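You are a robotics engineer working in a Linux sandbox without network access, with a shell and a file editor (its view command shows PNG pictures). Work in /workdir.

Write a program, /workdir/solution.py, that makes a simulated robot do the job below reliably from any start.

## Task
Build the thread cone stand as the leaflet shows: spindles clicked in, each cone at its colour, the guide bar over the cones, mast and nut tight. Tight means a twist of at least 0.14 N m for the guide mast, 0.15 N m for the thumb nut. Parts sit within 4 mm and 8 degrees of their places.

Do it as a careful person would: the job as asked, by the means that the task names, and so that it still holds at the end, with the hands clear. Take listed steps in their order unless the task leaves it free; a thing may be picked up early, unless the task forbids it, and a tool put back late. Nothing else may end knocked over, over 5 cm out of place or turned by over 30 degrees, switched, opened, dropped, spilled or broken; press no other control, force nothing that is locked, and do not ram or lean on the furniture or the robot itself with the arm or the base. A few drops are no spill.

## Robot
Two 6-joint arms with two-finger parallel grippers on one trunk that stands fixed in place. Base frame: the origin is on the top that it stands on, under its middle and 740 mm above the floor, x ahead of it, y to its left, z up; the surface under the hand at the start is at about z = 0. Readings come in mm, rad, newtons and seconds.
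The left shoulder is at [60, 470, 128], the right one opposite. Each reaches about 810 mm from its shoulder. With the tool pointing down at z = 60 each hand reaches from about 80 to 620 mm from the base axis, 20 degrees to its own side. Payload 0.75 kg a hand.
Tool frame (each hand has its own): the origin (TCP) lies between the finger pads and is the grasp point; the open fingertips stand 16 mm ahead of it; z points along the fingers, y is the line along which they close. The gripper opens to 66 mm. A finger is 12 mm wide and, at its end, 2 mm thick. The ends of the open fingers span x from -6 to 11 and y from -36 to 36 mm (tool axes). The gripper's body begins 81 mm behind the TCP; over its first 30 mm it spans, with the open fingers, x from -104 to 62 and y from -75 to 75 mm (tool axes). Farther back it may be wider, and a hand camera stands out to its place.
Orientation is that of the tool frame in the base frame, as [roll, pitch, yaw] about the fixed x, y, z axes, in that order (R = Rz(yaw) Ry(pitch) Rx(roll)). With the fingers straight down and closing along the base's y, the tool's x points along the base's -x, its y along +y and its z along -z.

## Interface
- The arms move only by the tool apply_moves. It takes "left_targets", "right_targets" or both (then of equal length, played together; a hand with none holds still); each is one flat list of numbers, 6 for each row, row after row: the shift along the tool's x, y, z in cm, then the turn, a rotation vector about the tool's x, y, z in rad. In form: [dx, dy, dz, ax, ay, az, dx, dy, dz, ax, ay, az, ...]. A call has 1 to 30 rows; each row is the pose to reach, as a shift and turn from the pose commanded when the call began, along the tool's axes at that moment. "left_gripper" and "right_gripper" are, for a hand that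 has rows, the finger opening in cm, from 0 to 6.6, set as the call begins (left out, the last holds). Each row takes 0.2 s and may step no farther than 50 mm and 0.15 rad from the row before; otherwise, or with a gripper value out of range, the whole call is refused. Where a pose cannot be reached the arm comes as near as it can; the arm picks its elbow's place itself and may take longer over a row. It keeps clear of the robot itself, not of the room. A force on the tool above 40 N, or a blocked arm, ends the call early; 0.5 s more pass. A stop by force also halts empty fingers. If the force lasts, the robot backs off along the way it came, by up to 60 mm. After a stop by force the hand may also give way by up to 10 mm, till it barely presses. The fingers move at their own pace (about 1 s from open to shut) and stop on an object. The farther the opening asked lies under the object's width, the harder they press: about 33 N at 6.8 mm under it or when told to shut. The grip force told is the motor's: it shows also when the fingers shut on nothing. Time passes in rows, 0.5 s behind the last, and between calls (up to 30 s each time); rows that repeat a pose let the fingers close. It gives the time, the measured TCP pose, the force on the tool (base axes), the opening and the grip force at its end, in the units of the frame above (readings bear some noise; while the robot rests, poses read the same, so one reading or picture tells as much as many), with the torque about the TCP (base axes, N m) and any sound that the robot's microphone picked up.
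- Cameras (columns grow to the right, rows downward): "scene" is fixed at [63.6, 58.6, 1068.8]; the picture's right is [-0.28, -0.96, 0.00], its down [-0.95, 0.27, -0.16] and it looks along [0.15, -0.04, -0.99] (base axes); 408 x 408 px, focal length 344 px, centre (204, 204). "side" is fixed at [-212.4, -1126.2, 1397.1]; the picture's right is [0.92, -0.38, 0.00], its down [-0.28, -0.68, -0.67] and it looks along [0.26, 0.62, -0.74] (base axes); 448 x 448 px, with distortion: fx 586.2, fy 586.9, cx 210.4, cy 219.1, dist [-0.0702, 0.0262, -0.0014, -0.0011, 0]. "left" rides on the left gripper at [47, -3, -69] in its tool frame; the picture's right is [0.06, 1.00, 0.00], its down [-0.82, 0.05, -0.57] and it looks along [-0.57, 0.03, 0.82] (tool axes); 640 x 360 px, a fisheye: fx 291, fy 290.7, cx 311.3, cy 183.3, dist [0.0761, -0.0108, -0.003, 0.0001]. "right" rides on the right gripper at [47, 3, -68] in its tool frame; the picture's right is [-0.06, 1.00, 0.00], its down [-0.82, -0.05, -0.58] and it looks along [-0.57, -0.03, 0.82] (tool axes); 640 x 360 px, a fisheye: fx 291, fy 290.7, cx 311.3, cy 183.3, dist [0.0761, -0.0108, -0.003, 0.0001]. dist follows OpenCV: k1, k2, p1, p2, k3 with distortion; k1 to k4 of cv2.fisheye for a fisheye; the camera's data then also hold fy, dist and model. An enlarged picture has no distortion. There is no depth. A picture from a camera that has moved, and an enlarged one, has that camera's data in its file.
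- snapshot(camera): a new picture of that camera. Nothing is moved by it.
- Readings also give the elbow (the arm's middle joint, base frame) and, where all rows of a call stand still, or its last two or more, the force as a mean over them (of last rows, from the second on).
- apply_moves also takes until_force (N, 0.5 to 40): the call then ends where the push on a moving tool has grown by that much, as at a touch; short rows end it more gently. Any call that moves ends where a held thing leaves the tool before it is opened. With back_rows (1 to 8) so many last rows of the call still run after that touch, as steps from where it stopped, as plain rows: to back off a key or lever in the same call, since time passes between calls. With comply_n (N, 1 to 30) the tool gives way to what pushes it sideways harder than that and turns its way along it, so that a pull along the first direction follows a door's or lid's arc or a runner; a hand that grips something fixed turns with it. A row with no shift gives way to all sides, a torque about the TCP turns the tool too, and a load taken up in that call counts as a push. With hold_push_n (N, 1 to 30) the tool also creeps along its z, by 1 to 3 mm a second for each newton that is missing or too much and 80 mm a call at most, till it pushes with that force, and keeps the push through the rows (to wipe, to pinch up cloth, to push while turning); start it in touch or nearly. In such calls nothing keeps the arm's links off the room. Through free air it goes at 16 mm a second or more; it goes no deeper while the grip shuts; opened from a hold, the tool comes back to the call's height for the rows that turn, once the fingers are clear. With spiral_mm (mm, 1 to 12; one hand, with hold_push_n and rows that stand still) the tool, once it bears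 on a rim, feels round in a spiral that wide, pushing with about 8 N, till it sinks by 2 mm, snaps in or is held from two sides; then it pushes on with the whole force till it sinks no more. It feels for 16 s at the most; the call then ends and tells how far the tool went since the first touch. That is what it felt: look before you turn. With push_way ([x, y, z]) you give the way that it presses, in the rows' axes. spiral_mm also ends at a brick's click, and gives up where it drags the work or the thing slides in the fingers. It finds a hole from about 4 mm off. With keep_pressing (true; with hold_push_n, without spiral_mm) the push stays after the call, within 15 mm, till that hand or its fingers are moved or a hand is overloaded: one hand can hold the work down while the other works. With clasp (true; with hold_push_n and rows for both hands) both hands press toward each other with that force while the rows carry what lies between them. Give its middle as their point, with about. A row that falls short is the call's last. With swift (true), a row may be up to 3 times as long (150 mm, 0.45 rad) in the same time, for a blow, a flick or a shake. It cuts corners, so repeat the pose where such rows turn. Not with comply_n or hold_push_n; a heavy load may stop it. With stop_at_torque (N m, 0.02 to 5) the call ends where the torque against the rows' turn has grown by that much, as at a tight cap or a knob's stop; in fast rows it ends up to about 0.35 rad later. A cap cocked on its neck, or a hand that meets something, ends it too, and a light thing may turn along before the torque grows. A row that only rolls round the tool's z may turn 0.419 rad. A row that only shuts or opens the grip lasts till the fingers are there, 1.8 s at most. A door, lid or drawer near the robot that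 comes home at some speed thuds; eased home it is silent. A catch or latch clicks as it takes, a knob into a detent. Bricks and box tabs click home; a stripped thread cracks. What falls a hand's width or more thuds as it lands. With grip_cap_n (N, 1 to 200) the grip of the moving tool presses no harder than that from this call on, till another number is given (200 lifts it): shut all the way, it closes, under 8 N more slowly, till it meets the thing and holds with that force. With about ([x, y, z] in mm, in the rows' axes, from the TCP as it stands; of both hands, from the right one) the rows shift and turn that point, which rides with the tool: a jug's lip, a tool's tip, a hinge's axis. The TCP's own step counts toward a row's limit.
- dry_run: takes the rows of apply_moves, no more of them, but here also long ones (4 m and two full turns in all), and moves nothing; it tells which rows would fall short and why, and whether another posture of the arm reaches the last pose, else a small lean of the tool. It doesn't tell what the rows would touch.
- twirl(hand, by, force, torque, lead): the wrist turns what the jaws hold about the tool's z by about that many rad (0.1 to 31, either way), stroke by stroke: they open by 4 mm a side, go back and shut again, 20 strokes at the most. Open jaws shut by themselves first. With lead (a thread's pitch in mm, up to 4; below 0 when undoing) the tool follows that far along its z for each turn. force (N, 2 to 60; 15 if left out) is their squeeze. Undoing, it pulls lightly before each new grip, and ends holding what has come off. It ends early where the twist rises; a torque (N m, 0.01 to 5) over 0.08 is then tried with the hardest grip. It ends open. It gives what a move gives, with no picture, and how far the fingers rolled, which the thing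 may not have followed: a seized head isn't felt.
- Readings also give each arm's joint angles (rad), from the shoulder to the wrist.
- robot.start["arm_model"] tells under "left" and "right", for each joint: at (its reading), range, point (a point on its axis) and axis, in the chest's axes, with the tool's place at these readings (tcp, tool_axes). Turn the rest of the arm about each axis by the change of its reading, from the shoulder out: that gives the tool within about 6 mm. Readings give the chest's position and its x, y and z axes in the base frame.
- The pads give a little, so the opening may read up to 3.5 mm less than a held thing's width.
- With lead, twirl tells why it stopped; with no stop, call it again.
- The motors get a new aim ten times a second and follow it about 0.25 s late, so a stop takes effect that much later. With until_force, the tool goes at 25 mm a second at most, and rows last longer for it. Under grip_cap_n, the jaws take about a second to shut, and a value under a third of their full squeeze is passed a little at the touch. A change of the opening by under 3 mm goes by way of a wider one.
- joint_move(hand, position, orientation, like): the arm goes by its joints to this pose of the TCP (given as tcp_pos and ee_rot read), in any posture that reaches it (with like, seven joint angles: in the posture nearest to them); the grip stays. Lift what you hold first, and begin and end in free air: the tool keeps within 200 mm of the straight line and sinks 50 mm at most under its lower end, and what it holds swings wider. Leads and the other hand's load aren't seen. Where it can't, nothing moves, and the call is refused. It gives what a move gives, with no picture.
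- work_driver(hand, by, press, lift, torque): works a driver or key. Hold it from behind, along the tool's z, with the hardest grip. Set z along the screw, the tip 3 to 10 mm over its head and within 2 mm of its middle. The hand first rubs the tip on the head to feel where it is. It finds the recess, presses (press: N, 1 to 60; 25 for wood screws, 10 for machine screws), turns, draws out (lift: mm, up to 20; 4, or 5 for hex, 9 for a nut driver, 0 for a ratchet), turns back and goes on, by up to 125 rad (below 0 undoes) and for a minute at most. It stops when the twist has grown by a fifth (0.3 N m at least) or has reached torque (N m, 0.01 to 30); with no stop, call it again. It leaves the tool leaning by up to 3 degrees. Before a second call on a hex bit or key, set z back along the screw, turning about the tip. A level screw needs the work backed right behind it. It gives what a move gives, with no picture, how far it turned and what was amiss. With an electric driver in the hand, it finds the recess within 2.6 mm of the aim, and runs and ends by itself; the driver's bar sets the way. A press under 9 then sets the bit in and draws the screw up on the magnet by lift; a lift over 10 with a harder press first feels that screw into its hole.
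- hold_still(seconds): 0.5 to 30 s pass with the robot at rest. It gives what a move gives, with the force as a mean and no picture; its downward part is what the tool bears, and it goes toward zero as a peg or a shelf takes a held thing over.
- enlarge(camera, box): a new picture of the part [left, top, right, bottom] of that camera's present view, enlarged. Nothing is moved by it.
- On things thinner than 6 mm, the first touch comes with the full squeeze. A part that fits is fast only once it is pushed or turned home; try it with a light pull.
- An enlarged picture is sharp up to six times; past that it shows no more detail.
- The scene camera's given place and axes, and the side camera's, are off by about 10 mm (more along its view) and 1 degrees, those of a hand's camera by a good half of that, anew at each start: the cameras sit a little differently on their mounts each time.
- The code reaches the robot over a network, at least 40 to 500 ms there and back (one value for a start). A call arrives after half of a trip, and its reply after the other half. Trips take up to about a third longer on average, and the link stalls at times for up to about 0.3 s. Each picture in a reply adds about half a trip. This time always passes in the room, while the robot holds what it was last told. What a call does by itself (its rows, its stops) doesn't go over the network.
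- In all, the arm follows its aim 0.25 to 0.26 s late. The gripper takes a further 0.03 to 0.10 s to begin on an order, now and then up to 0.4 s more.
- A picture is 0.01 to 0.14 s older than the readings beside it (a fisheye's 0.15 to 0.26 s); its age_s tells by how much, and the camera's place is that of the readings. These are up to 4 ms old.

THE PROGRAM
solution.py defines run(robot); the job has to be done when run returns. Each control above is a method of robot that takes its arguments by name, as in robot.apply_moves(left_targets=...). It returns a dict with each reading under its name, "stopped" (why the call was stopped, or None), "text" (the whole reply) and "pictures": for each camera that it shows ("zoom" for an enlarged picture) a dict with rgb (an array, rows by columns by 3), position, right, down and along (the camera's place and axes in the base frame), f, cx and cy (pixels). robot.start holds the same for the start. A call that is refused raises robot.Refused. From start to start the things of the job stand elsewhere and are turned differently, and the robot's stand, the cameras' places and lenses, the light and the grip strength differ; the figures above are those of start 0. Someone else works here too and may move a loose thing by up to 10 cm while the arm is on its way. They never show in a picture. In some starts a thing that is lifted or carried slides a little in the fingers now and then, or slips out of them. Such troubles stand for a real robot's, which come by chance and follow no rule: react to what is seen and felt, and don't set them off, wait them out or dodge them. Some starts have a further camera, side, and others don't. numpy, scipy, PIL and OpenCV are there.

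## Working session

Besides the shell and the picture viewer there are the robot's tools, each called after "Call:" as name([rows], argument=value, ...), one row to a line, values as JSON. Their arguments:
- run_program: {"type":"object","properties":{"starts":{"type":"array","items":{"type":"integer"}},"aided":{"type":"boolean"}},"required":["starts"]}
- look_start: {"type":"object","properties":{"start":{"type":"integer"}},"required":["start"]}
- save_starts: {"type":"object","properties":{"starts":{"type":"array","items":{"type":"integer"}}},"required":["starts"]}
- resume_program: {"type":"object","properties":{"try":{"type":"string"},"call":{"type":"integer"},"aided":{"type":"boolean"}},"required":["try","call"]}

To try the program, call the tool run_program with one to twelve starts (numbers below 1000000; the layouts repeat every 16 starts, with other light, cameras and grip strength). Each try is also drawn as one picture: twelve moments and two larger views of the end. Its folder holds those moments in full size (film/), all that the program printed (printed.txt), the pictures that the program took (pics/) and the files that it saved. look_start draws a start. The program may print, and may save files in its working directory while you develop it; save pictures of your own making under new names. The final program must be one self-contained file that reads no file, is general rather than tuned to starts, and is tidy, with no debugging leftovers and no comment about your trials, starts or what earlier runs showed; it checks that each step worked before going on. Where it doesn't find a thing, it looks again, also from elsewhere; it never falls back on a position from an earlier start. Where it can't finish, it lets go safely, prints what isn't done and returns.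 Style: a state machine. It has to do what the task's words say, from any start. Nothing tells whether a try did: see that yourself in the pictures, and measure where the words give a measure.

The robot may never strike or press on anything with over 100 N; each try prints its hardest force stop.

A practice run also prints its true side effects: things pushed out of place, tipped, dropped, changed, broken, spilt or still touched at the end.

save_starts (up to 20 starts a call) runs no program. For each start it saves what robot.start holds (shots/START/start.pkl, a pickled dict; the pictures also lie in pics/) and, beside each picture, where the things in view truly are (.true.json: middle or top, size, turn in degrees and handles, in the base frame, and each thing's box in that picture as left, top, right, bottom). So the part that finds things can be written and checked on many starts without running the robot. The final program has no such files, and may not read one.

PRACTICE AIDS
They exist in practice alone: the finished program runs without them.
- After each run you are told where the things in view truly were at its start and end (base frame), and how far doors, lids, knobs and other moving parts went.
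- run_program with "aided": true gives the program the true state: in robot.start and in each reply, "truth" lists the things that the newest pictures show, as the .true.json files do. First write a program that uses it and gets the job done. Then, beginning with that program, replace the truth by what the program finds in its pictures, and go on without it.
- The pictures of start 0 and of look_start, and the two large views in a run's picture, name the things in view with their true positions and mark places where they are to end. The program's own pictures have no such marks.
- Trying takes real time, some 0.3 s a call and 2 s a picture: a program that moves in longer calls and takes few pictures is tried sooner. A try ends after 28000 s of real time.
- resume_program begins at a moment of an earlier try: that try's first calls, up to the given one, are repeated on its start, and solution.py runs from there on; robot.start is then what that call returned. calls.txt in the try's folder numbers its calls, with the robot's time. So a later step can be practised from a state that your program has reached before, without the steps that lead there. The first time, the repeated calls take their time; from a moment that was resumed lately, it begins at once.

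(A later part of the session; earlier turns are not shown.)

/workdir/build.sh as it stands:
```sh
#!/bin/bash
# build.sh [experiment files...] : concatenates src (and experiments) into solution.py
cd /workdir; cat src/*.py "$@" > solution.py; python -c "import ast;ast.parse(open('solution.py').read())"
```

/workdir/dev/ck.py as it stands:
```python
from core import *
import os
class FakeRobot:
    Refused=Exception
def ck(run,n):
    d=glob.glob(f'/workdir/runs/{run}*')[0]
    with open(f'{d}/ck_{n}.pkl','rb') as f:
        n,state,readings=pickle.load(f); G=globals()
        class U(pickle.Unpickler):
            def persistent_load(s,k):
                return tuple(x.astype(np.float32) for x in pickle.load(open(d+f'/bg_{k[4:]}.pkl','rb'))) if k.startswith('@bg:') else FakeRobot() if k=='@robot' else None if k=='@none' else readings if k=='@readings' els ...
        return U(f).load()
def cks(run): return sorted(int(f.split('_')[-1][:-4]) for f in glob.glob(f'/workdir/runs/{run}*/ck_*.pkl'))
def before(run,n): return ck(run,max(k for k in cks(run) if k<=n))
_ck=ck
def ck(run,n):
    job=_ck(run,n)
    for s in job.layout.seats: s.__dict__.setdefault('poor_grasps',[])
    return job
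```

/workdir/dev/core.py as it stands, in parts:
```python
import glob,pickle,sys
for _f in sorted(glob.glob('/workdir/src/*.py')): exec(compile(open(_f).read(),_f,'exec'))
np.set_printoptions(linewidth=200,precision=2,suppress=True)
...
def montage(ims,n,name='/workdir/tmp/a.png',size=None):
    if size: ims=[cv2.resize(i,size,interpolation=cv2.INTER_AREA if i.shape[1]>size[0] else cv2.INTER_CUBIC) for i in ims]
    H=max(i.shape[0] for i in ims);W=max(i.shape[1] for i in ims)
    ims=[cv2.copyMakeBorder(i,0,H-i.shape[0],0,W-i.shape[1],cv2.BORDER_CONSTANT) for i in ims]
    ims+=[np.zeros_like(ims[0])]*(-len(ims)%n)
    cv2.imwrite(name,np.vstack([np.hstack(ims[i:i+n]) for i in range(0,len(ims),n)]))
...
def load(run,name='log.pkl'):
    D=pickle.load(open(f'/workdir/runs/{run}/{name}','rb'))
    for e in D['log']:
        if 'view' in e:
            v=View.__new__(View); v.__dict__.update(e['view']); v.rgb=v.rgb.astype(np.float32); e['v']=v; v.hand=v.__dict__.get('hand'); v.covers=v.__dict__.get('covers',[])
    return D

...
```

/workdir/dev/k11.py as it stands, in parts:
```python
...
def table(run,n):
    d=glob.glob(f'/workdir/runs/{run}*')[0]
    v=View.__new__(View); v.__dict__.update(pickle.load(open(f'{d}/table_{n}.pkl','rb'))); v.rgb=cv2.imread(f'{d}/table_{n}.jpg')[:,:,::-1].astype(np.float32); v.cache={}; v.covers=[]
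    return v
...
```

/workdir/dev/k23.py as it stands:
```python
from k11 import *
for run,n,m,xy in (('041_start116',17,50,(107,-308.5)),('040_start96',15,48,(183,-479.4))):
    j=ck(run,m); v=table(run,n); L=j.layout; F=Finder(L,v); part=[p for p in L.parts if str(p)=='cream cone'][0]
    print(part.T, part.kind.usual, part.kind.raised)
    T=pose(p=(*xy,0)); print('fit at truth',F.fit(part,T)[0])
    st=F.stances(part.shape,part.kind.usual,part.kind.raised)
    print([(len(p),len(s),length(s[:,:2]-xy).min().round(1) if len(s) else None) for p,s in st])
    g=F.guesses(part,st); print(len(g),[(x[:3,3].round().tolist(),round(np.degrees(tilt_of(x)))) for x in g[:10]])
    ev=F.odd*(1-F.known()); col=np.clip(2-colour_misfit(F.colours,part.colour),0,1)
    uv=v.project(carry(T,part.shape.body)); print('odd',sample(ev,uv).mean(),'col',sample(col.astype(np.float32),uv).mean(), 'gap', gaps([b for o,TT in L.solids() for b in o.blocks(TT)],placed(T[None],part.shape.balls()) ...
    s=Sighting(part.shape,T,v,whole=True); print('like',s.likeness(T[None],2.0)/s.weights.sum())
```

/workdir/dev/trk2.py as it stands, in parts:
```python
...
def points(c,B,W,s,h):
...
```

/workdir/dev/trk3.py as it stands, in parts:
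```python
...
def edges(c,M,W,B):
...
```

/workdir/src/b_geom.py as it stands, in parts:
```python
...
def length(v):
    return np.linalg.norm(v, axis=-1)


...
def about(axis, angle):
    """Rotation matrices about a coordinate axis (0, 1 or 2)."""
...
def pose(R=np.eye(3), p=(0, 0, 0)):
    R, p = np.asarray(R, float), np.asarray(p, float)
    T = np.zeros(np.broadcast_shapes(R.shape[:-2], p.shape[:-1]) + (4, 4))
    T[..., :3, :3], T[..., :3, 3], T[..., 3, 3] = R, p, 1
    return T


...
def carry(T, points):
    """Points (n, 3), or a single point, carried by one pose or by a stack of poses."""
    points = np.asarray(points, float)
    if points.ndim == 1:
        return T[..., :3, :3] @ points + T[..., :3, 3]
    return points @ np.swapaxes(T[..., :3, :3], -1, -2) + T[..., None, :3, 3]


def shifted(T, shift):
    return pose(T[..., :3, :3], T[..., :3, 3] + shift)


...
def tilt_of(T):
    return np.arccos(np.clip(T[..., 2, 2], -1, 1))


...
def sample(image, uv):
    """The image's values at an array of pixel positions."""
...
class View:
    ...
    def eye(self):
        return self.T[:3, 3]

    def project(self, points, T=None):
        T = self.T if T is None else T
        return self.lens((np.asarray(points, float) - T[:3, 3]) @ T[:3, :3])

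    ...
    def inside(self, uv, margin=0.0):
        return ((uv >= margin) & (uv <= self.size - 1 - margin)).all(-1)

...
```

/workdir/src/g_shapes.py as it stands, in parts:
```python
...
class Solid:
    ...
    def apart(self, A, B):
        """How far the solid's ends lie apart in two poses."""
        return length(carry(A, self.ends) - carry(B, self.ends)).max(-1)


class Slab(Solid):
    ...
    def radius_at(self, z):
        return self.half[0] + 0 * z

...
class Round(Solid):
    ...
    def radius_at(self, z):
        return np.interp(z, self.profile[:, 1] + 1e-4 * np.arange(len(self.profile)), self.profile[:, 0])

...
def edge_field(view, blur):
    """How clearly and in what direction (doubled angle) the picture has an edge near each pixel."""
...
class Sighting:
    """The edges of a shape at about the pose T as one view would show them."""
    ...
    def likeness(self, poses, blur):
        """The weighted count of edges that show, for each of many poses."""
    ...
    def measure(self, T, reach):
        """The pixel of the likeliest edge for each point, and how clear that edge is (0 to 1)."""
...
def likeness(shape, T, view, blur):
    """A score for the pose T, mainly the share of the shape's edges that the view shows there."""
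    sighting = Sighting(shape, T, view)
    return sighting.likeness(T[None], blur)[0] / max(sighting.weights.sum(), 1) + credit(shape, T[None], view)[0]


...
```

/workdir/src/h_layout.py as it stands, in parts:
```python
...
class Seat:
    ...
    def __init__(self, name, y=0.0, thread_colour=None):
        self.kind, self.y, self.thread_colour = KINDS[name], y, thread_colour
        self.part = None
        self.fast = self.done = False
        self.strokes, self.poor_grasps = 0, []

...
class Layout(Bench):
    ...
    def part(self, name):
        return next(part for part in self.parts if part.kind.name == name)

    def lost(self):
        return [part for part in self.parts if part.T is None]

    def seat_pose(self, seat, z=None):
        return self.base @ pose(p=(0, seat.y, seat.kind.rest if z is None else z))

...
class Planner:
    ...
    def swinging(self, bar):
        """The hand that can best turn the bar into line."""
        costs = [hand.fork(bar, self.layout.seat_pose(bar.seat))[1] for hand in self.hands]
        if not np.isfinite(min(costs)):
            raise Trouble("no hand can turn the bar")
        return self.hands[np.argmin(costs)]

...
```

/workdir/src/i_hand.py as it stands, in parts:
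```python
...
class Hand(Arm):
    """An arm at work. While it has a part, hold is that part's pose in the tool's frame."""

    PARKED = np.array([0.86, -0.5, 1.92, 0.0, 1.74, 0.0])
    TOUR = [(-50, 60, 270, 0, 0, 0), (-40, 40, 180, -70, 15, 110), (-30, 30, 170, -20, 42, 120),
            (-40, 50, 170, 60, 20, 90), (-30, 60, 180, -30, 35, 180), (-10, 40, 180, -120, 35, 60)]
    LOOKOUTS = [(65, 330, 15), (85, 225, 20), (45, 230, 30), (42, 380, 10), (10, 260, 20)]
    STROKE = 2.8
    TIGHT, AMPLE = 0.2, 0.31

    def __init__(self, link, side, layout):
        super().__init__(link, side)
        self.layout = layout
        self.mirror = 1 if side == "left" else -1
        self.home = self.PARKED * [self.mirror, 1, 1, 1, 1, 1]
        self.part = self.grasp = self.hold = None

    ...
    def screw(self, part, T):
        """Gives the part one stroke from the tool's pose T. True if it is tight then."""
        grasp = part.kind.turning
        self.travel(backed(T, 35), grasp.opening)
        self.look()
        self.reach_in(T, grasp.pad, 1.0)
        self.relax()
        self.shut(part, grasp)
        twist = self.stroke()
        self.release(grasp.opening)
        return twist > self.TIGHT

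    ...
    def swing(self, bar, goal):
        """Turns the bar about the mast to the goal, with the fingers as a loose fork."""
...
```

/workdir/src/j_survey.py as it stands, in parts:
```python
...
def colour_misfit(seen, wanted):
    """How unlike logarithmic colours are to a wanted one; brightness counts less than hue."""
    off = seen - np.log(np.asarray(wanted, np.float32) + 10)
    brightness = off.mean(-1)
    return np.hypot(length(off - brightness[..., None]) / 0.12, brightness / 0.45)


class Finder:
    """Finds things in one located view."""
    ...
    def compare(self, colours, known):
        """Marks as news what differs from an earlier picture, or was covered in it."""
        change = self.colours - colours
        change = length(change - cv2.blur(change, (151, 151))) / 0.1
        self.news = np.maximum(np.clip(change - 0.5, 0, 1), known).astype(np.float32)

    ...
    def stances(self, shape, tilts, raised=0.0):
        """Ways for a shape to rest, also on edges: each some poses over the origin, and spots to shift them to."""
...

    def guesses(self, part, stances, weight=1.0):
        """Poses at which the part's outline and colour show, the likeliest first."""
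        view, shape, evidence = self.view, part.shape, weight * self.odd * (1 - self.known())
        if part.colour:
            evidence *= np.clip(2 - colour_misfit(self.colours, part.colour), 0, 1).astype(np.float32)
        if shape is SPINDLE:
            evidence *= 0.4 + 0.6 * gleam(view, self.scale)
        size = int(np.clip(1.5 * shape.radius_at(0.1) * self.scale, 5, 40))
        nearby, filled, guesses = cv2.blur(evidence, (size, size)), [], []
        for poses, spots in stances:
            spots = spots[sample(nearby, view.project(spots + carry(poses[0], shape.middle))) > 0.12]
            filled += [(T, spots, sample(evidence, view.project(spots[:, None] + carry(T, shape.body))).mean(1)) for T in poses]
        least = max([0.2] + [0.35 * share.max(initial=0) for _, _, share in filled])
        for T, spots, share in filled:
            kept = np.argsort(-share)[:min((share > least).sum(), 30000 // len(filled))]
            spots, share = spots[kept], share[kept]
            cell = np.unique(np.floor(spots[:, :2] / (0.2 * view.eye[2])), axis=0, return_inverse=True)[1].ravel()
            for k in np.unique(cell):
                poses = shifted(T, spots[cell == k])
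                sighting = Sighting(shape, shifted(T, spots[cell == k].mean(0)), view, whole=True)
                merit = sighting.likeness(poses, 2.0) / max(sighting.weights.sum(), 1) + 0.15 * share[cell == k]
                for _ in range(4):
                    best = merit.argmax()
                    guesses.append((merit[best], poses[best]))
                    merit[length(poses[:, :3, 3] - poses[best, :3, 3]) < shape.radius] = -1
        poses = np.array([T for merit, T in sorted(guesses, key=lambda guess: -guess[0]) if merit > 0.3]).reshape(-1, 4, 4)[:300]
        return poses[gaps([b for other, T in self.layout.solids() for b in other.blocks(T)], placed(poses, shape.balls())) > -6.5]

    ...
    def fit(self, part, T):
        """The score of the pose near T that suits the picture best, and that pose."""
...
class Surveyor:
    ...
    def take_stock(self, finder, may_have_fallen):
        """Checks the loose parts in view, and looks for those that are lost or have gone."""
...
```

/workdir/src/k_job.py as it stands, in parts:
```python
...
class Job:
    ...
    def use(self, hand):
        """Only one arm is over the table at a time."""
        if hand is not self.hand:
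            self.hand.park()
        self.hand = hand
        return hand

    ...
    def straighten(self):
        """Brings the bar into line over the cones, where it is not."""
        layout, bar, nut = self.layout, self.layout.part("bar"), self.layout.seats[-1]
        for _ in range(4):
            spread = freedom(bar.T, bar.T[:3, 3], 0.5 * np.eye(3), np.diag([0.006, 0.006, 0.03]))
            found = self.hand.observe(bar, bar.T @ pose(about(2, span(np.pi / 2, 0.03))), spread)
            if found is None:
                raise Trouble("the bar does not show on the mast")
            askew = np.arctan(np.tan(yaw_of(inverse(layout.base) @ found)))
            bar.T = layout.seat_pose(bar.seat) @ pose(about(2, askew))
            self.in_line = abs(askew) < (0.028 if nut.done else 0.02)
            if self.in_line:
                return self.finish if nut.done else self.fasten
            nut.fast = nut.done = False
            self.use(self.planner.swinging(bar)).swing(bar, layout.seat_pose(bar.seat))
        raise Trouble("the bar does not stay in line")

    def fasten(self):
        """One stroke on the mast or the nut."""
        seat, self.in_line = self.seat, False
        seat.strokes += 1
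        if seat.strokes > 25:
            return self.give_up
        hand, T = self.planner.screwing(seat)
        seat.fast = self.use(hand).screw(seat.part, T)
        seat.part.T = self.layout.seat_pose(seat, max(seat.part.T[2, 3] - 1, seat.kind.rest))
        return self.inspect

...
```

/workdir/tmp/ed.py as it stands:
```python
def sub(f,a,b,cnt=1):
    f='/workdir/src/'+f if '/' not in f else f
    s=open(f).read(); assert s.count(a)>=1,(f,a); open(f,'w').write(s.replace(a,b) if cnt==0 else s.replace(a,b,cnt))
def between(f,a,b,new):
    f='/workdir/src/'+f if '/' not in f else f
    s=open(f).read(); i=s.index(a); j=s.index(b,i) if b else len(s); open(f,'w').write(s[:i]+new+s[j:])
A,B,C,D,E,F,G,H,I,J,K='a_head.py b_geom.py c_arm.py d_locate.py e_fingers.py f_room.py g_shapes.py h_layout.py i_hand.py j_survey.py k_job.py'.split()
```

```bash
cd /workdir/dev; cat > k24.py <<'EOF'
# regression of take_stock on saved table pictures: k24.py first|later runs...
from k11 import *
import re,sys
def state_of(run,n):
    d=glob.glob(f'/workdir/runs/{run}*')[0]
    with open(f'{d}/ck_{n}.pkl','rb') as f: return pickle.load(f)[1]
def tables(run): return sorted(int(f.split('_')[-1][:-4]) for f in glob.glob(f'/workdir/runs/{run}*/table_*.pkl'))
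mode=sys.argv[1]
for run in sys.argv[2:]:
    ts=tables(run)
    if mode=='first':
        m=next(n for n in cks(run) if state_of(run,n)=='calibrate')
        j=ck(run,m); L=j.layout; old=[(str(p),p.T) for p in L.parts if p.T is not None]
        for p in L.parts: p.T=None
        L.holders={}; L.clutter=[]
        F=Finder(L,table(run,ts[0])); t=time.process_time(); j.surveyor.take_stock(F,False)
        new=[f"{p}:{carry(p.T,p.shape.middle).round().tolist()},{np.degrees(tilt_of(p.T)):.0f}" for p in L.parts if p.T is not None and not any(n==str(p) and p.shape.apart(T,p.T)<6 for n,T in old)]
        print(run,'%.0fs'%(time.process_time()-t),'lost',[str(p) for p in L.lost()],'new',new,flush=True)
    else:
        m=next(n for n in cks(run) if state_of(run,n)=='pick')
        for n in ts:
            if n<=m: continue
            k=max(c for c in cks(run) if c<n); v=table(run,n)
            if v.hand is not None or state_of(run,k)!='survey' or n!=min(x for x in ts if x>k): continue
            j=ck(run,k); L=j.layout; F=Finder(L,v); F.compare(*j.surveyor.backgrounds['scene']); lost=L.lost()
            if not lost: continue
            t=time.process_time(); j.surveyor.take_stock(F,True)
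            print(run,n,[(str(p),None if p.T is None else ((carry(p.T,p.shape.middle)/4).round()*4).tolist()+[round(np.degrees(tilt_of(p.T))/10)*10]) for p in lost],'# %.0fs'%(time.process_time()-t),flush=True)
EOF
export OMP_NUM_THREADS=1; cd ../runs; A=$(ls -d 032_* 040_* 030_*| tr '\n' ' '); B=$(ls -d 033_* 041_* 031_* | tr '\n' ' '); cd ../dev; time (timeout 570 python k24.py later $A > ../tmp/l0a.txt 2>&1 & timeout 570 python k24.py later $B > ../tmp/l0b.txt 2>&1; wait); cat ../tmp/l0[ab].txt | wc -l;  cat ../tmp/l0[ab].txt | grep "None\|Error" | cut -c1-200
```

```text
71
032_start82 531 [('adapter', None)] # 3s
040_start100 447 [('red cone', [260.0, -256.0, 48.0, 0]), ('black cone', None)] # 3s
040_start96 327 [('cream cone', None), ('adapter', [376.0, 184.0, 28.0, 0])] # 5s
033_start84 455 [('black cone', None)] # 2s
033_start85 635 [('nut', None)] # 1s
033_start87 682 [('bar', None)] # 9s
033_start87 732 [('bar', None)] # 8s
033_start87 782 [('bar', None)] # 9s
real	3m18.562s
user	4m54.130s
sys	0m25.257s
```

```bash
cd /workdir/tmp; python - <<'EOF'
from ed import *
between(J,'''        size = int(np.clip(1.5 * shape.radius_at(0.1)''','''            cell = np.unique(''','''        nearby, around = (cv2.blur(evidence, (int(np.clip(width * self.scale, 5, most)),) * 2)
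                          for width, most in ((1.5 * shape.radius_at(0.1), 40), (2.5 * shape.reach, 300)))
        filled, guesses = [], []
        for poses, spots in stances:
            spots = spots[sample(nearby, view.project(spots + carry(poses[0], shape.middle))) > 0.12]
            filled += [(T, spots, sample(evidence, view.project(spots[:, None] + carry(T, shape.body))).mean(1),
                        200 + 30000 // (len(stances) * len(poses))) for T in poses]
        least = max([0.2] + [0.35 * share.max(initial=0) for _, _, share, _ in filled])
        for T, spots, share, quota in filled:
            spots, share = spots[share > least], share[share > least]
            standing_out = share - 0.6 * sample(around, view.project(spots + carry(T, shape.middle)))
            kept = np.argsort(-standing_out)[:quota]
            spots, share = spots[kept], share[kept]
''')
EOF
cd ../dev; grep -n "def sample" -A10 ../src/*.py | cut -c1-170; grep -n "self.reach\b" ../src/g_shapes.py; export OMP_NUM_THREADS=1; timeout 200 python k23.py | cut -c1-200;  cd ../runs; A=$(ls -d 032_* 040_* 030_*| tr '\n' ' '); B=$(ls -d 033_* 041_* 031_* | tr '\n' ' '); cd ../dev; time (timeout 500 python k24.py later $A > ../tmp/l1a.txt 2>&1 & timeout 500 python k24.py later $B > ../tmp/l1b.txt 2>&1; wait); diff <(cat ../tmp/l0[ab].txt | sed 's/#.*//') <(cat ../tmp/l1[ab].txt| sed 's/#.*//') | grep '^[<>]' | cut -c1-200
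```

```text
../src/b_geom.py:111:def sample(image, uv):
../src/b_geom.py-112-    """The image's values at an array of pixel positions."""
../src/b_geom.py-113-    flat = np.asarray(uv, np.float32).reshape(-1, 2)
../src/b_geom.py-114-    count = len(flat)
../src/b_geom.py-115-    maps = np.zeros((count // 1024 + 1, 1024, 2), np.float32)
../src/b_geom.py-116-    maps.reshape(-1, 2)[:count] = flat
../src/b_geom.py-117-    values = cv2.remap(image, maps, None, cv2.INTER_LINEAR, borderMode=cv2.BORDER_REPLICATE)
../src/b_geom.py-118-    return values.reshape((-1,) + image.shape[2:])[:count].reshape(uv.shape[:-1] + image.shape[2:])
../src/b_geom.py-119-
../src/b_geom.py-120-
../src/b_geom.py-121-def summit(before, peak, after):
10:        self.middle, self.reach = UP * height / 2, np.hypot(radius, height / 2)
95:        self.levers = {0: self.reach, 1: self.reach}
142:        beyond = np.maximum(((self.middle - points) * sight).sum(-1) - self.reach, 0)
143:        steps = np.minimum(beyond[:, None] + np.linspace(0.7, 2 * self.reach, 70), length(eye - points)[:, None])
None (0, 95.9) 0.0
fit at truth 0.7776929531902654
[(1, 70212, np.float64(0.5)), (29, 73260, np.float64(0.5)), (29, 18134, np.float64(42.0)), (29, 18134, np.float64(42.0)), (29, 4778, np.float64(207.8)), (29, 4778, np.float64(207.8)), (29, 1901, np.fl
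203 [([107.0, -308.0, 0.0], 0), ([99.0, -341.0, 24.0], 96), ([91.0, -335.0, 24.0], 96), ([117.0, -268.0, 24.0], 96), ([164.0, 397.0, 0.0], 0), ([108.0, -340.0, 24.0], 96), ([117.0, -339.0, 24.0], 96),
odd 0.92251265 col 0.996428 gap [60.]
like [0.84]
None (0, 95.9) 0.0
fit at truth 0.7094627109964486
[(1, 67797, np.float64(1.1)), (29, 70827, np.float64(1.1)), (29, 18112, np.float64(1.1)), (29, 18112, np.float64(1.1)), (29, 4751, np.float64(242.1)), (29, 4751, np.float64(242.1)), (29, 1891, np.floa
230 [([182.0, -479.0, 0.0], 0), ([191.0, -503.0, 0.0], 0), ([200.0, -523.0, 23.0], 90), ([152.0, -407.0, 0.0], 0), ([172.0, -467.0, 24.0], 96), ([163.0, -443.0, 23.0], 90), ([177.0, -452.0, 24.0], 96)
odd 0.93273485 col 1.0 gap [60.]
like [0.78]
< 040_start100 447 [('red cone', [260.0, -256.0, 48.0, 0]), ('black cone', None)] 
< 040_start96 327 [('cream cone', None), ('adapter', [376.0, 184.0, 28.0, 0])] 
> 040_start100 447 [('red cone', [260.0, -256.0, 48.0, 0]), ('black cone', [356.0, -168.0, 48.0, 0])] 
> 040_start96 327 [('cream cone', [184.0, -480.0, 40.0, 0]), ('adapter', [376.0, 184.0, 28.0, 0])] 
real	3m22.443s
user	5m1.068s
sys	0m29.762s
```

```bash
cd /workdir/tmp; python - <<'EOF'
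from ed import *
sub(K,'''        layout, bar, nut = self.layout, self.layout.part("bar"), self.layout.seats[-1]
        for _ in range(4):
''','''        layout, bar, nut, aim = self.layout, self.layout.part("bar"), self.layout.seats[-1], 0.0
        for swings in range(5):
''')
sub(K,'''            nut.fast = nut.done = False
            self.use(self.planner.swinging(bar)).swing(bar, layout.seat_pose(bar.seat))
''','''            nut.fast, nut.done, nut.twist = False, False, 0.0
            aim = np.clip(aim - 0.8 * askew, -0.05, 0.05) if swings else 0.0
            self.use(self.planner.swinging(bar)).swing(bar, layout.seat_pose(bar.seat) @ pose(about(2, aim)))
''')
sub(K,'''"""Brings the bar into line over the cones, where it is not."""''','''"""Brings the bar into line over the cones, where it is not; further swings aim past what the last one left."""''')
sub(K,'''        """One stroke on the mast or the nut."""''','''        """One stroke on the mast or the nut. It is tight after one firm twist, or after two sufficient ones in a row."""''')
sub(K,'''        seat.fast = self.use(hand).screw(seat.part, T)
''','''        before, seat.twist = seat.twist, self.use(hand).screw(seat.part, T)
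        seat.fast = seat.twist > hand.FIRM or min(before, seat.twist) > hand.SUFFICIENT
''')
sub(H,'self.strokes, self.poor_grasps = 0, []','self.strokes, self.twist, self.poor_grasps = 0, 0.0, []')
sub(I,'TIGHT, AMPLE = 0.2, 0.31','SUFFICIENT, FIRM, AMPLE = 0.2, 0.26, 0.31   # twists in N m, as read with the joints\' friction')
sub(I,'''"""Gives the part one stroke from the tool's pose T. True if it is tight then."""''','''"""Gives the part one stroke from the tool's pose T, and tells the twist that it bore."""''')
sub(I,'return twist > self.TIGHT','return twist')
sub('/workdir/dev/ck.py',"s.__dict__.setdefault('poor_grasps',[])","s.__dict__.setdefault('poor_grasps',[]); s.__dict__.setdefault('twist',0.0)")
EOF
cd ..; grep -n "TIGHT" -r src dev/dj.py; export OMP_NUM_THREADS=1; cd runs; A=$(ls -d 032_* 040_* 030_*| tr '\n' ' '); B=$(ls -d 033_* 041_* 031_* | tr '\n' ' '); cd ../dev; time (timeout 575 python k24.py first $A > ../tmp/f1a.txt 2>&1 & timeout 575 python k24.py first $B > ../tmp/f1b.txt 2>&1; wait); cat ../tmp/f1[ab].txt | wc -l;  cat ../tmp/f1[ab].txt | grep -v "lost \[\] new \[\]" | cut -c1-200; cat ../tmp/f1[ab].txt | awk '{print $2}' | sort -n | tail -3
```

```text
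43
030_start52 22s lost [] new ['bar:[449.0, 47.0, 26.0],0']
030_start56 23s lost [] new ['rack:[261.0, 258.0, 19.0],0', 'bar:[456.0, -35.0, 26.0],0']
030_start57 26s lost [] new ['rack:[250.0, 197.0, 20.0],0']
030_start60 28s lost [] new ['bar:[404.0, -103.0, 26.0],0']
030_start61 27s lost ['bar'] new []
030_start63 25s lost [] new ['bar:[468.0, -60.0, 24.0],0']
030_start64 26s lost [] new ['black cone:[323.0, -286.0, 50.0],3']
030_start65 23s lost [] new ['rack:[209.0, 231.0, 20.0],0']
032_start75 25s lost [] new ['rack:[199.0, 193.0, 19.0],1']
032_start76 28s lost ['cream cone'] new ['rack:[203.0, 202.0, 20.0],1']
032_start77 26s lost [] new ['rack:[199.0, 193.0, 19.0],1']
032_start78 21s lost [] new ['rack:[251.0, 250.0, 20.0],1', 'bar:[446.0, -44.0, 26.0],0']
032_start80 26s lost [] new ['rack:[257.0, 242.0, 19.0],1']
032_start81 27s lost [] new ['bar:[396.0, -54.0, 25.0],0']
032_start83 25s lost [] new ['rack:[253.0, 248.0, 20.0],0']
040_start100 22s lost [] new ['cream cone:[129.0, -315.0, 41.0],0', 'black cone:[354.0, -167.0, 50.0],1', 'bar:[458.0, 47.0, 25.0],0']
031_start59 25s lost [] new ['rack:[209.0, 204.0, 19.0],1', 'bar:[408.0, -86.0, 26.0],0']
031_start66 24s lost [] new ['bar:[404.0, -51.0, 25.0],0']
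031_start67 27s lost [] new ['rack:[253.0, 238.0, 19.0],0']
031_start70 24s lost [] new ['bar:[399.0, -99.0, 25.0],0']
031_start73 22s lost [] new ['rack:[244.0, 199.0, 19.0],0']
033_start85 26s lost [] new ['rack:[257.0, 241.0, 19.0],0']
033_start87 28s lost [] new ['bar:[406.0, -96.0, 26.0],0']
033_start88 25s lost [] new ['rack:[264.0, 235.0, 19.0],1', 'bar:[457.0, -59.0, 25.0],0']
033_start89 25s lost [] new ['rack:[255.0, 198.0, 19.0],1']
033_start90 23s lost [] new ['rack:[198.0, 190.0, 20.0],0']
033_start92 27s lost ['bar'] new []
033_start93 28s lost [] new ['bar:[406.0, -92.0, 26.0],0']
041_start103 24s lost [] new ['bar:[388.0, -97.0, 26.0],0']
041_start104 25s lost [] new ['bar:[454.0, -51.0, 26.0],0']
28s
28s
30s
real	9m35.017s
user	18m34.709s
sys	0m16.281s
```

```bash
cd /workdir; grep -n "  stock" runs/030_start61/notes.txt runs/033_start92/notes.txt runs/032_start76/notes.txt | cut -c1-420 | awk -F: '{c[$1]++; if (c[$1]<=2) print}'; cd dev; sed -i "s#glob.glob('/workdir/src/\*.py')#glob.glob(__import__('os').environ.get('SRC','/workdir/src')+'/*.py')#" core.py; export OMP_NUM_THREADS=1; (SRC=/workdir/tmp/src_039 timeout 300 python k24.py first 030_start61 033_start92 032_start76 > ../tmp/o1.txt 2>&1 & SRC=/workdir/tmp/src_039 timeout 300 python k24.py first 030_start56 031_start59 030_start64 > ../tmp/o2.txt 2>&1; wait); cat ../tmp/o[12].txt
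```

```text
runs/030_start61/notes.txt:6:[14]   stock 26s lost | cream cone:[ 194.1 -462.4  10.5],0 amber cone:[ 326.7 -411.1  10.9],0 red cone:[ 193. -344.1  9.3],0 black cone:[ 316.5 -299.1  8.1],1 rack:[226. 187.3  9.8],1 bar:[ 412.3 -112.6  22.1],0 mast:[403.6 88.1  9.4],0 adapter:[170.7  8.4  9.4],0 adapter:[406.3 249.  9.5],1 adapter:[278.7 346.6  0.5],0 adapter:[461.6 157.3  9.5],1 nut:[ 449.2 -258.   8.8],1 spindle:[228.
runs/033_start92/notes.txt:5:[19]   stock 25s lost bar | cream cone:[ 199.8 -522.  24.2],95 amber cone:[ 309.9 -483.6  9.6],0 red cone:[ 167.7 -350.6  9.6],0 black cone:[ 328.9 -346.2  7.8],1 rack:[199.4 181.1  9.6],1 mast:[380.2 87.9  9.2],0 adapter:[227.6 291.9  9.6],0 adapter:[ 34.3 298.6  0.5],1 adapter:[163.2 -84.9  9.8],0 adapter:[159. 256.7  9.3],2 nut:[ 424.6 -273.1  8.8],2 spindle:[198.8 248.4 13.4],0 spindl
runs/033_start92/notes.txt:7:[28]   stock 7s lost | bar:[ 395.7 -111.1  20.2],0
runs/032_start76/notes.txt:5:[13]   stock 20s lost | cream cone:[ 201.4 -501.2  23.2],95 amber cone:[ 311.6 -462.5  10.2],0 red cone:[ 169.2 -329.4  8.7],0 black cone:[ 331.3 -324.7  8.1],1 rack:[203. 202.4  9.7],1 bar:[398.2 -91.1 21.4],0 mast:[383.8 108.6  9. ],0 adapter:[165.9 -63.5 10. ],0 adapter:[231.5 313.3  8.9],0 adapter:[ 38.1 320.5 -0.1],1 adapter:[162.9 278.2  9.4],1 nut:[ 427. -252.8  8.5],1 spindle:[203
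runs/032_start76/notes.txt:182:[333]   stock 1s lost | adapter:[158. -98.6  9.9],0
030_start61 23s lost ['bar'] new []
033_start92 22s lost ['bar'] new []
032_start76 22s lost [] new ['rack:[203.0, 202.0, 20.0],1']
030_start56 21s lost [] new ['rack:[261.0, 258.0, 19.0],0', 'bar:[456.0, -35.0, 26.0],0']
031_start59 24s lost [] new ['rack:[209.0, 204.0, 19.0],1', 'bar:[408.0, -86.0, 26.0],0']
030_start64 22s lost [] new ['black cone:[323.0, -286.0, 50.0],3']
```

```bash
cd /workdir/dev; cat > k25.py <<'EOF'
from k11 import *
import sys
def state_of(run,n):
    d=glob.glob(f'/workdir/runs/{run}*')[0]
    with open(f'{d}/ck_{n}.pkl','rb') as f: return pickle.load(f)[1]
def tables(run): return sorted(int(f.split('_')[-1][:-4]) for f in glob.glob(f'/workdir/runs/{run}*/table_*.pkl'))
def setup(run,name='cream cone'):
    m=next(n for n in cks(run) if state_of(run,n)=='calibrate'); j=ck(run,m); L=j.layout
    part=[p for p in L.parts if str(p)==name][0]; T=part.T
    for p in L.parts: p.T=None
    L.holders={}; L.clutter=[]
    return Finder(L,table(run,tables(run)[0])),part,T
if __name__=='__main__':
  for run in sys.argv[1:]:
    F,part,T=setup(run); v=F.view; shape=part.shape; mid=carry(T,shape.middle)
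    print('truth',mid.round(),np.degrees(tilt_of(T)).round(),'fit %.2f'%F.fit(part,T)[0])
    g=F.guesses(part,F.stances(shape,part.kind.usual,0))
    d=length(carry(g,shape.middle)-mid); ang=np.degrees(np.arccos(np.clip(g[:,:3,2]@T[:3,2],-1,1)))
    print(len(g),[(i,d[i].round(),ang[i].round()) for i in np.nonzero(d<25)[0][:12]])
    print([(carry(x,shape.middle).round().tolist(),round(np.degrees(tilt_of(x)))) for x in g[:10]])
    ev=F.odd*np.clip(2-colour_misfit(F.colours,part.colour),0,1).astype(np.float32); k=int(2.5*shape.reach*F.scale); ar=cv2.blur(ev,(k,k))
    s=Sighting(shape,T,v,whole=True); print('share',sample(ev,v.project(carry(T,shape.body))).mean(),'around',sample(ar,v.project(mid[None])),'like',s.likeness(T[None],2.0)/s.weights.sum())
    montage([bgr(v.rgb),bgr(np.dstack([ev*255]*3))],2,size=(640,640))
EOF
OMP_NUM_THREADS=1 timeout 200 python k25.py 032_start76 2>&1 | sed 's/np.float64//g; s/np.int64//g' | cut -c1-420
```

```text
truth [ 199. -542.   19.] 95.0 fit 0.63
163 [((3), (22.0), (95.0)), ((4), (15.0), (6.0)), ((6), (21.0), (166.0)), ((7), (15.0), (7.0)), ((16), (20.0), (130.0)), ((28), (18.0), (117.0)), ((32), (21.0), (154.0)), ((43), (21.0), (105.0)), ((45), (23.0), (31.0)), ((48), (22.0), (18.0)), ((61), (24.0), (150.0)), ((73), (4.0), (19.0))]
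[([158.0, -62.0, 50.0], 0), ([119.0, -347.0, 41.0], 0), ([38.0, 307.0, 41.0], 0), ([194.0, -542.0, 41.0], 0), ([197.0, -557.0, 20.0], 96), ([-97.0, -29.0, 20.0], 96), ([200.0, -521.0, 24.0], 90), ([200.0, -557.0, 20.0], 96), ([200.0, -515.0, 41.0], 0), ([155.0, 265.0, 50.0], 0)]
share 0.91208684 around [0.65] like [0.67]
```

View /workdir/tmp/a.png

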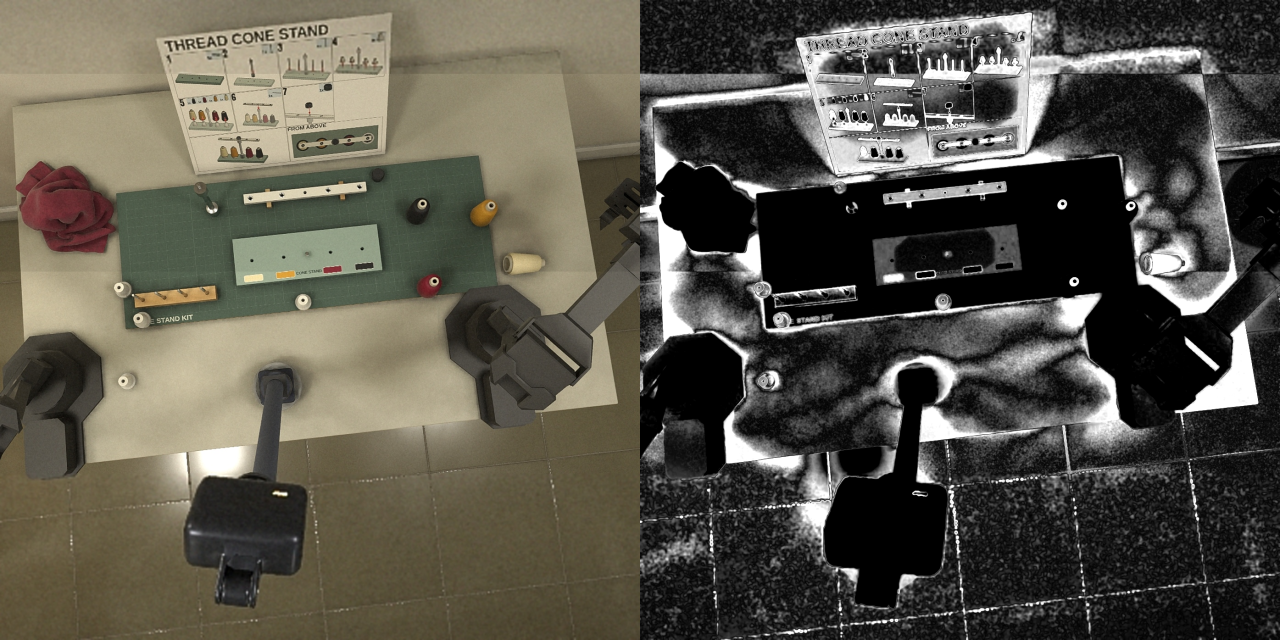

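```bash
cd /workdir; sed -n '/^class Sighting/,/    def measure/p' src/g_shapes.py; grep -n "\.likeness(" src/*.py | cut -c1-190
```

```text
class Sighting:
    """The edges of a shape at about the pose T as one view would show them."""

    def __init__(self, shape, T, view, whole=False):
        self.view = view
        self.points, self.tangents, self.contour = shape.outline(carry(inverse(T), view.eye))
        world = carry(T, self.points)
        shown = np.ones(len(world), bool) if whole else view.inside(view.project(world), 3) & ~view.hidden(world)
        self.points, self.tangents, self.contour = self.points[shown], self.tangents[shown], self.contour[shown]
        self.weights = np.where(self.contour, 1.0, 0.6)
        self.scale = view.scale(np.median(world[shown], 0) if shown.any() else T[:3, 3])
        self.along = unit(view.project(carry(T, self.points + 0.1 * self.tangents)) - view.project(carry(T, self.points)))
        self.normals = self.along @ np.array([[0.0, -1.0], [1.0, 0.0]])

    def likeness(self, poses, blur):
        """The weighted count of edges that show, for each of many poses."""
        if len(poses) > 500:
            return np.concatenate([self.likeness(poses[k:k + 500], blur) for k in range(0, len(poses), 500)])
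        uv = self.view.project(carry(poses, self.points))
        field = sample(edge_field(self.view, np.clip(blur * self.scale, 0.8, 9)), uv)
        nx, ny = self.normals.T
        return (np.minimum(field[..., 0] * (nx * nx - ny * ny) + field[..., 1] * 2 * nx * ny, 1)
                * self.view.inside(uv)) @ self.weights

    def measure(self, T, reach):
src/g_shapes.py:204:            return np.concatenate([self.likeness(poses[k:k + 500], blur) for k in range(0, len(poses), 500)])
src/g_shapes.py:231:    return sighting.likeness(T[None], blur)[0] / max(sighting.weights.sum(), 1) + credit(shape, T[None], view)[0]
src/g_shapes.py:292:        merit = sighting.likeness(poses, blur) + sighting.weights.sum() * credit(shape, poses, view) - 0.3 * (u ** 2).sum(1)
src/i_hand.py:118:            guess = max(guesses, key=lambda T: Sighting(part.shape, T, view).likeness(T[None], 1.5)[0])
src/j_survey.py:129:                merit = sighting.likeness(poses, 2.0) / max(sighting.weights.sum(), 1) + 0.15 * share[cell == k]
```

```bash
cd /workdir/tmp; python - <<'EOF'
from ed import *
between(G,'''    def likeness(self, poses, blur):''','''    def measure(self, T, reach):''','''    def likeness(self, poses, blur, step=1):
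        """The weighted count of edges that show, for each of many poses; with a step, of only some of the edges."""
        if len(poses) > 500 * step:
            return np.concatenate([self.likeness(some, blur, step) for some in np.array_split(poses, 2)])
        uv = self.view.project(carry(poses, self.points[::step]))
        field = sample(edge_field(self.view, np.clip(blur * self.scale, 0.8, 9)), uv)
        nx, ny = self.normals[::step].T
        return (np.minimum(field[..., 0] * (nx * nx - ny * ny) + field[..., 1] * 2 * nx * ny, 1)
                * self.view.inside(uv)) @ self.weights[::step]

''')
between(J,'''        nearby, around = (''','''                for _ in range(4):''','''        size = int(np.clip(1.5 * shape.radius_at(0.1) * self.scale, 5, 40))
        nearby, filled, guesses = cv2.blur(evidence, (size, size)), [], []
        for poses, spots in stances:
            spots = spots[sample(nearby, view.project(spots + carry(poses[0], shape.middle))) > 0.12]
            filled += [(T, spots, sample(evidence, view.project(spots[:, None] + carry(T, shape.body))).mean(1)) for T in poses]
        least = max([0.2] + [0.35 * share.max(initial=0) for _, _, share in filled])
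        for T, spots, share in filled:
            spots, share = spots[share > least], share[share > least]
            cell = np.floor(spots[:, :2] / (0.2 * view.eye[2])) @ [1000, 1]
            for k in np.unique(cell):
                poses, merit = self.sift(shape, shifted(T, spots[cell == k]), share[cell == k])
''')
sub(J,'''    def guesses(self, part''','''    def sift(self, shape, poses, share):
        """The likelier of some poses that look alike, by a few edges first and then by all, with their merits."""
        sighting = Sighting(shape, pose(poses[0, :3, :3], poses[:, :3, 3].mean(0)), self.view, whole=True)
        for step in (len(sighting.points) // 24 + 1, 1):
            merit = sighting.likeness(poses, 2.0, step) / max(sighting.weights[::step].sum(), 1) + 0.15 * share
            kept = np.argsort(-merit)[:60]
            poses, share, merit = poses[kept], share[kept], merit[kept]
        return poses, merit

    def guesses(self, part''')
EOF
cd ../dev; sed -n '/    def guesses/,/    def shown/p' ../src/j_survey.py; cat > k26.py <<'EOF'
from k25 import *
import cProfile,pstats
for run,name in (('032_start76','cream cone'),('030_start61','bar'),('032_start76','black cone')):
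    F,part,T=setup(run,name); shape=part.shape
    pr=cProfile.Profile(); pr.enable(); t=time.process_time()
    g=F.guesses(part,F.stances(shape,part.kind.usual,part.kind.raised)); pr.disable()
    d=length(carry(g,shape.middle)-carry(T,shape.middle)); ang=np.degrees(np.arccos(np.clip(g[:,:3,2]@T[:3,2],-1,1)))
    print(run,name,'%.1fs'%(time.process_time()-t),len(g),[(int(i),int(d[i]),int(ang[i])) for i in np.nonzero(d<25)[0][:6]], 'fit %.2f'%F.fit(part,T)[0],['%.2f'%F.fit(part,x)[0] for x in g[:4]],len(Sighting(shape,T,F.view,True).points))
    if name=='cream cone': pstats.Stats(pr).sort_stats('cumtime').print_stats(9)
EOF
OMP_NUM_THREADS=1 timeout 400 python k26.py | cut -c1-200 | grep -v '^$'
```

```text
    def guesses(self, part, stances, weight=1.0):
        """Poses at which the part's outline and colour show, the likeliest first."""
        view, shape, evidence = self.view, part.shape, weight * self.odd * (1 - self.known())
        if part.colour:
            evidence *= np.clip(2 - colour_misfit(self.colours, part.colour), 0, 1).astype(np.float32)
        if shape is SPINDLE:
            evidence *= 0.4 + 0.6 * gleam(view, self.scale)
        size = int(np.clip(1.5 * shape.radius_at(0.1) * self.scale, 5, 40))
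        nearby, filled, guesses = cv2.blur(evidence, (size, size)), [], []
        for poses, spots in stances:
            spots = spots[sample(nearby, view.project(spots + carry(poses[0], shape.middle))) > 0.12]
            filled += [(T, spots, sample(evidence, view.project(spots[:, None] + carry(T, shape.body))).mean(1)) for T in poses]
        least = max([0.2] + [0.35 * share.max(initial=0) for _, _, share in filled])
        for T, spots, share in filled:
            spots, share = spots[share > least], share[share > least]
            cell = np.floor(spots[:, :2] / (0.2 * view.eye[2])) @ [1000, 1]
            for k in np.unique(cell):
                poses, merit = self.sift(shape, shifted(T, spots[cell == k]), share[cell == k])
                for _ in range(4):
                    best = merit.argmax()
                    guesses.append((merit[best], poses[best]))
                    merit[length(poses[:, :3, 3] - poses[best, :3, 3]) < shape.radius] = -1
        poses = np.array([T for merit, T in sorted(guesses, key=lambda guess: -guess[0]) if merit > 0.3]).reshape(-1, 4, 4)[:300]
        return poses[gaps([b for other, T in self.layout.solids() for b in other.blocks(T)], placed(poses, shape.balls())) > -6.5]

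    def shown(self, shape, T):
032_start76 cream cone 10.6s 300 [(0, 0, 5), (1, 6, 6), (4, 9, 168), (5, 11, 163), (6, 11, 163), (7, 22, 95)] fit 0.63 ['0.63', '0.63', '0.41', '0.35'] 163
         2334305 function calls in 10.416 seconds
   Ordered by: cumulative time
   List reduced from 185 to 9 due to restriction <9>
   ncalls  tottime  percall  cumtime  percall filename:lineno(function)
        1    0.706    0.706   10.383   10.383 /workdir/src/j_survey.py:114(guesses)
     1304    0.075    0.000    7.461    0.006 /workdir/src/j_survey.py:105(sift)
     1304    0.060    0.000    3.908    0.003 /workdir/src/g_shapes.py:190(__init__)
     1304    0.772    0.001    3.493    0.003 /workdir/src/g_shapes.py:108(outline)
     2608    0.323    0.000    3.347    0.001 /workdir/src/g_shapes.py:201(likeness)
     5429    0.819    0.000    2.525    0.000 /workdir/src/b_geom.py:146(project)
     5429    1.704    0.000    1.704    0.000 /workdir/src/b_geom.py:150(lens)
     2820    0.072    0.000    0.844    0.000 /workdir/src/b_geom.py:111(sample)
    60537    0.808    0.000    0.808    0.000 {method 'reduce' of 'numpy.ufunc' objects}
030_start61 bar 10.1s 118 [(0, 3, 0), (1, 3, 0), (7, 4, 0), (16, 3, 0), (18, 6, 0), (26, 8, 0)] fit 0.45 ['0.45', '0.45', '0.24', '0.22'] 234
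032_start76 black cone 5.3s 100 [(0, 2, 1), (5, 24, 96), (16, 23, 95), (17, 22, 95), (24, 22, 94), (26, 20, 96)] fit 0.59 ['0.58', '0.30', '0.38', '0.32'] 112
```

```bash
cd /workdir/dev; sed -i 's/kept = np.argsort(-merit)\[:60\]/kept = np.argsort(-merit)[:200]/' ../src/j_survey.py; cat > k27.py <<'EOF'
# could the hand cameras' search find each part, if it alone were lost?
from k25 import *
run=sys.argv[1]; m=next(n for n in cks(run) if state_of(run,n)=='pick'); names=sys.argv[2:]
for name in names:
    j=ck(run,m); L=j.layout; part=[p for p in L.parts if str(p)==name][0]; T=part.T; out=[]
    for p in L.parts:
        if p.T is None and p is not part: L.parts.remove(p)
    for n in tables(run):
        v=table(run,n)
        if v.hand is None or n>m: continue
        part.T=None; t=time.process_time(); j.surveyor.take_stock(Finder(L,v),False)
        out.append('-' if part.T is None else ('%.0f'%part.shape.apart(T,part.T) if T is not None else str(part.T[:3,3].round())))
    print(run,name,out,flush=True)
EOF
export OMP_NUM_THREADS=1; time (timeout 570 python k27.py 041_start116 "cream cone" bar "black cone" nut mast adapter rack > ../tmp/o1.txt 2>&1 & timeout 570 python k27.py 040_start96 "cream cone" bar "black cone" nut mast adapter rack > ../tmp/o2.txt 2>&1; wait); cat ../tmp/o[12].txt
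```

```text
041_start116 cream cone ['-', '-', '-', '-', '-', '-', '[ 108. -308.   -2.]', '[ 107. -307.   -1.]', '-', '-']
041_start116 bar ['-', '-', '-', '2', '-', '266', '-', '-', '-', '-']
041_start116 black cone ['3', '-', '-', '-', '-', '-', '-', '-', '1', '2']
041_start116 nut ['2', '-', '-', '1', '-', '-', '-', '-', '2', '-']
041_start116 mast ['3', '2', '-', '-', '-', '-', '-', '-', '-', '-']
040_start96 cream cone ['-', '-', '-', '-', '-', '-', '-', '[ 183. -480.   -1.]', '-', '-']
040_start96 bar ['264', '-', '-', '-', '-', '-', '-', '-', '2', '-']
040_start96 black cone ['-', '-', '-', '-', '-', '2', '2', '2', '4', '-']
040_start96 nut ['-', '-', '-', '-', '-', '1', '1', '1', '1', '-']
real	9m30.016s
user	18m41.935s
sys	0m4.512s
```

```bash
cd /workdir; export OMP_NUM_THREADS=1; cd runs; A=$(ls -d 032_* 040_* 030_*| tr '\n' ' '); B=$(ls -d 033_* 041_* 031_* | tr '\n' ' '); cd ../dev; ( (python k24.py later $A > ../tmp/l2a.txt; python k24.py first $A > ../tmp/f2a.txt) 2>&1 & (python k24.py later $B > ../tmp/l2b.txt; python k24.py first $B > ../tmp/f2b.txt) 2>&1; wait); diff <(cat ../tmp/l0[ab].txt | sed 's/#.*//') <(cat ../tmp/l2[ab].txt| sed 's/#.*//') | grep '^[<>]' | cut -c1-200; cat ../tmp/f2[ab].txt | wc -l; cat ../tmp/f2[ab].txt | sed "s/'\(rack\|bar\):[^']*',\? \?//g" | grep -v "lost \[\] new \[\]" | cut -c1-200;  cat ../tmp/f2[ab].txt | awk '{print $2}' | sort -n | tail -3
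```

```text
Still running in the background as job /tmp/bash_jobs.1000/073e95860559 (pid 12659).
```

```bash
cd /workdir; cat /tmp/bash_jobs.1000/073e95860559/rc 2>/dev/null; wc -l tmp/l2[ab].txt tmp/f2[ab].txt; diff <(cat tmp/l0[ab].txt | sed 's/#.*//') <(cat tmp/l2[ab].txt| sed 's/#.*//') | grep '^[<>]' | cut -c1-200; cat tmp/f2[ab].txt | sed "s/'\(rack\|bar\):[^']*',\? \?//g" | grep -v "lost \[\] new \[\]" | cut -c1-200
```

```text
0
  29 tmp/l2a.txt
  42 tmp/l2b.txt
  30 tmp/f2a.txt
  30 tmp/f2b.txt
 131 total
< 032_start75 534 [('cream cone', [220.0, -360.0, 32.0, 90])] 
> 032_start75 534 [('cream cone', [216.0, -356.0, 32.0, 100])] 
< 040_start100 447 [('red cone', [260.0, -256.0, 48.0, 0]), ('black cone', None)] 
< 040_start96 327 [('cream cone', None), ('adapter', [376.0, 184.0, 28.0, 0])] 
> 040_start100 447 [('red cone', [260.0, -256.0, 48.0, 0]), ('black cone', [356.0, -168.0, 48.0, 0])] 
> 040_start96 327 [('cream cone', [184.0, -480.0, 40.0, 0]), ('adapter', [376.0, 184.0, 28.0, 0])] 
030_start61 34s lost ['bar'] new []
030_start64 34s lost [] new ['black cone:[323.0, -286.0, 50.0],3']
040_start100 37s lost [] new ['cream cone:[129.0, -315.0, 41.0],0', 'black cone:[354.0, -167.0, 50.0],1', ]
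040_start101 36s lost [] new ['black cone:[354.0, -309.0, 49.0],1', ]
040_start109 38s lost [] new ['black cone:[297.0, -281.0, 50.0],3', ]
040_start96 32s lost [] new ['cream cone:[183.0, -480.0, 41.0],0', ]
033_start92 38s lost ['bar'] new []
041_start110 36s lost [] new ['cream cone:[142.0, -298.0, 20.0],95', ]
041_start116 30s lost [] new ['cream cone:[107.0, -308.0, 41.0],0', ]
```

```bash
cd /workdir; ./build.sh; cp solution.py tmp/solution_044.py; wc -l solution.py; awk 'length>130 {print FILENAME": "FNR": "length}' src/*.py; grep -n "open(\|pickle\|imwrite\|truth" solution.py
```

```text
2736 solution.py
```

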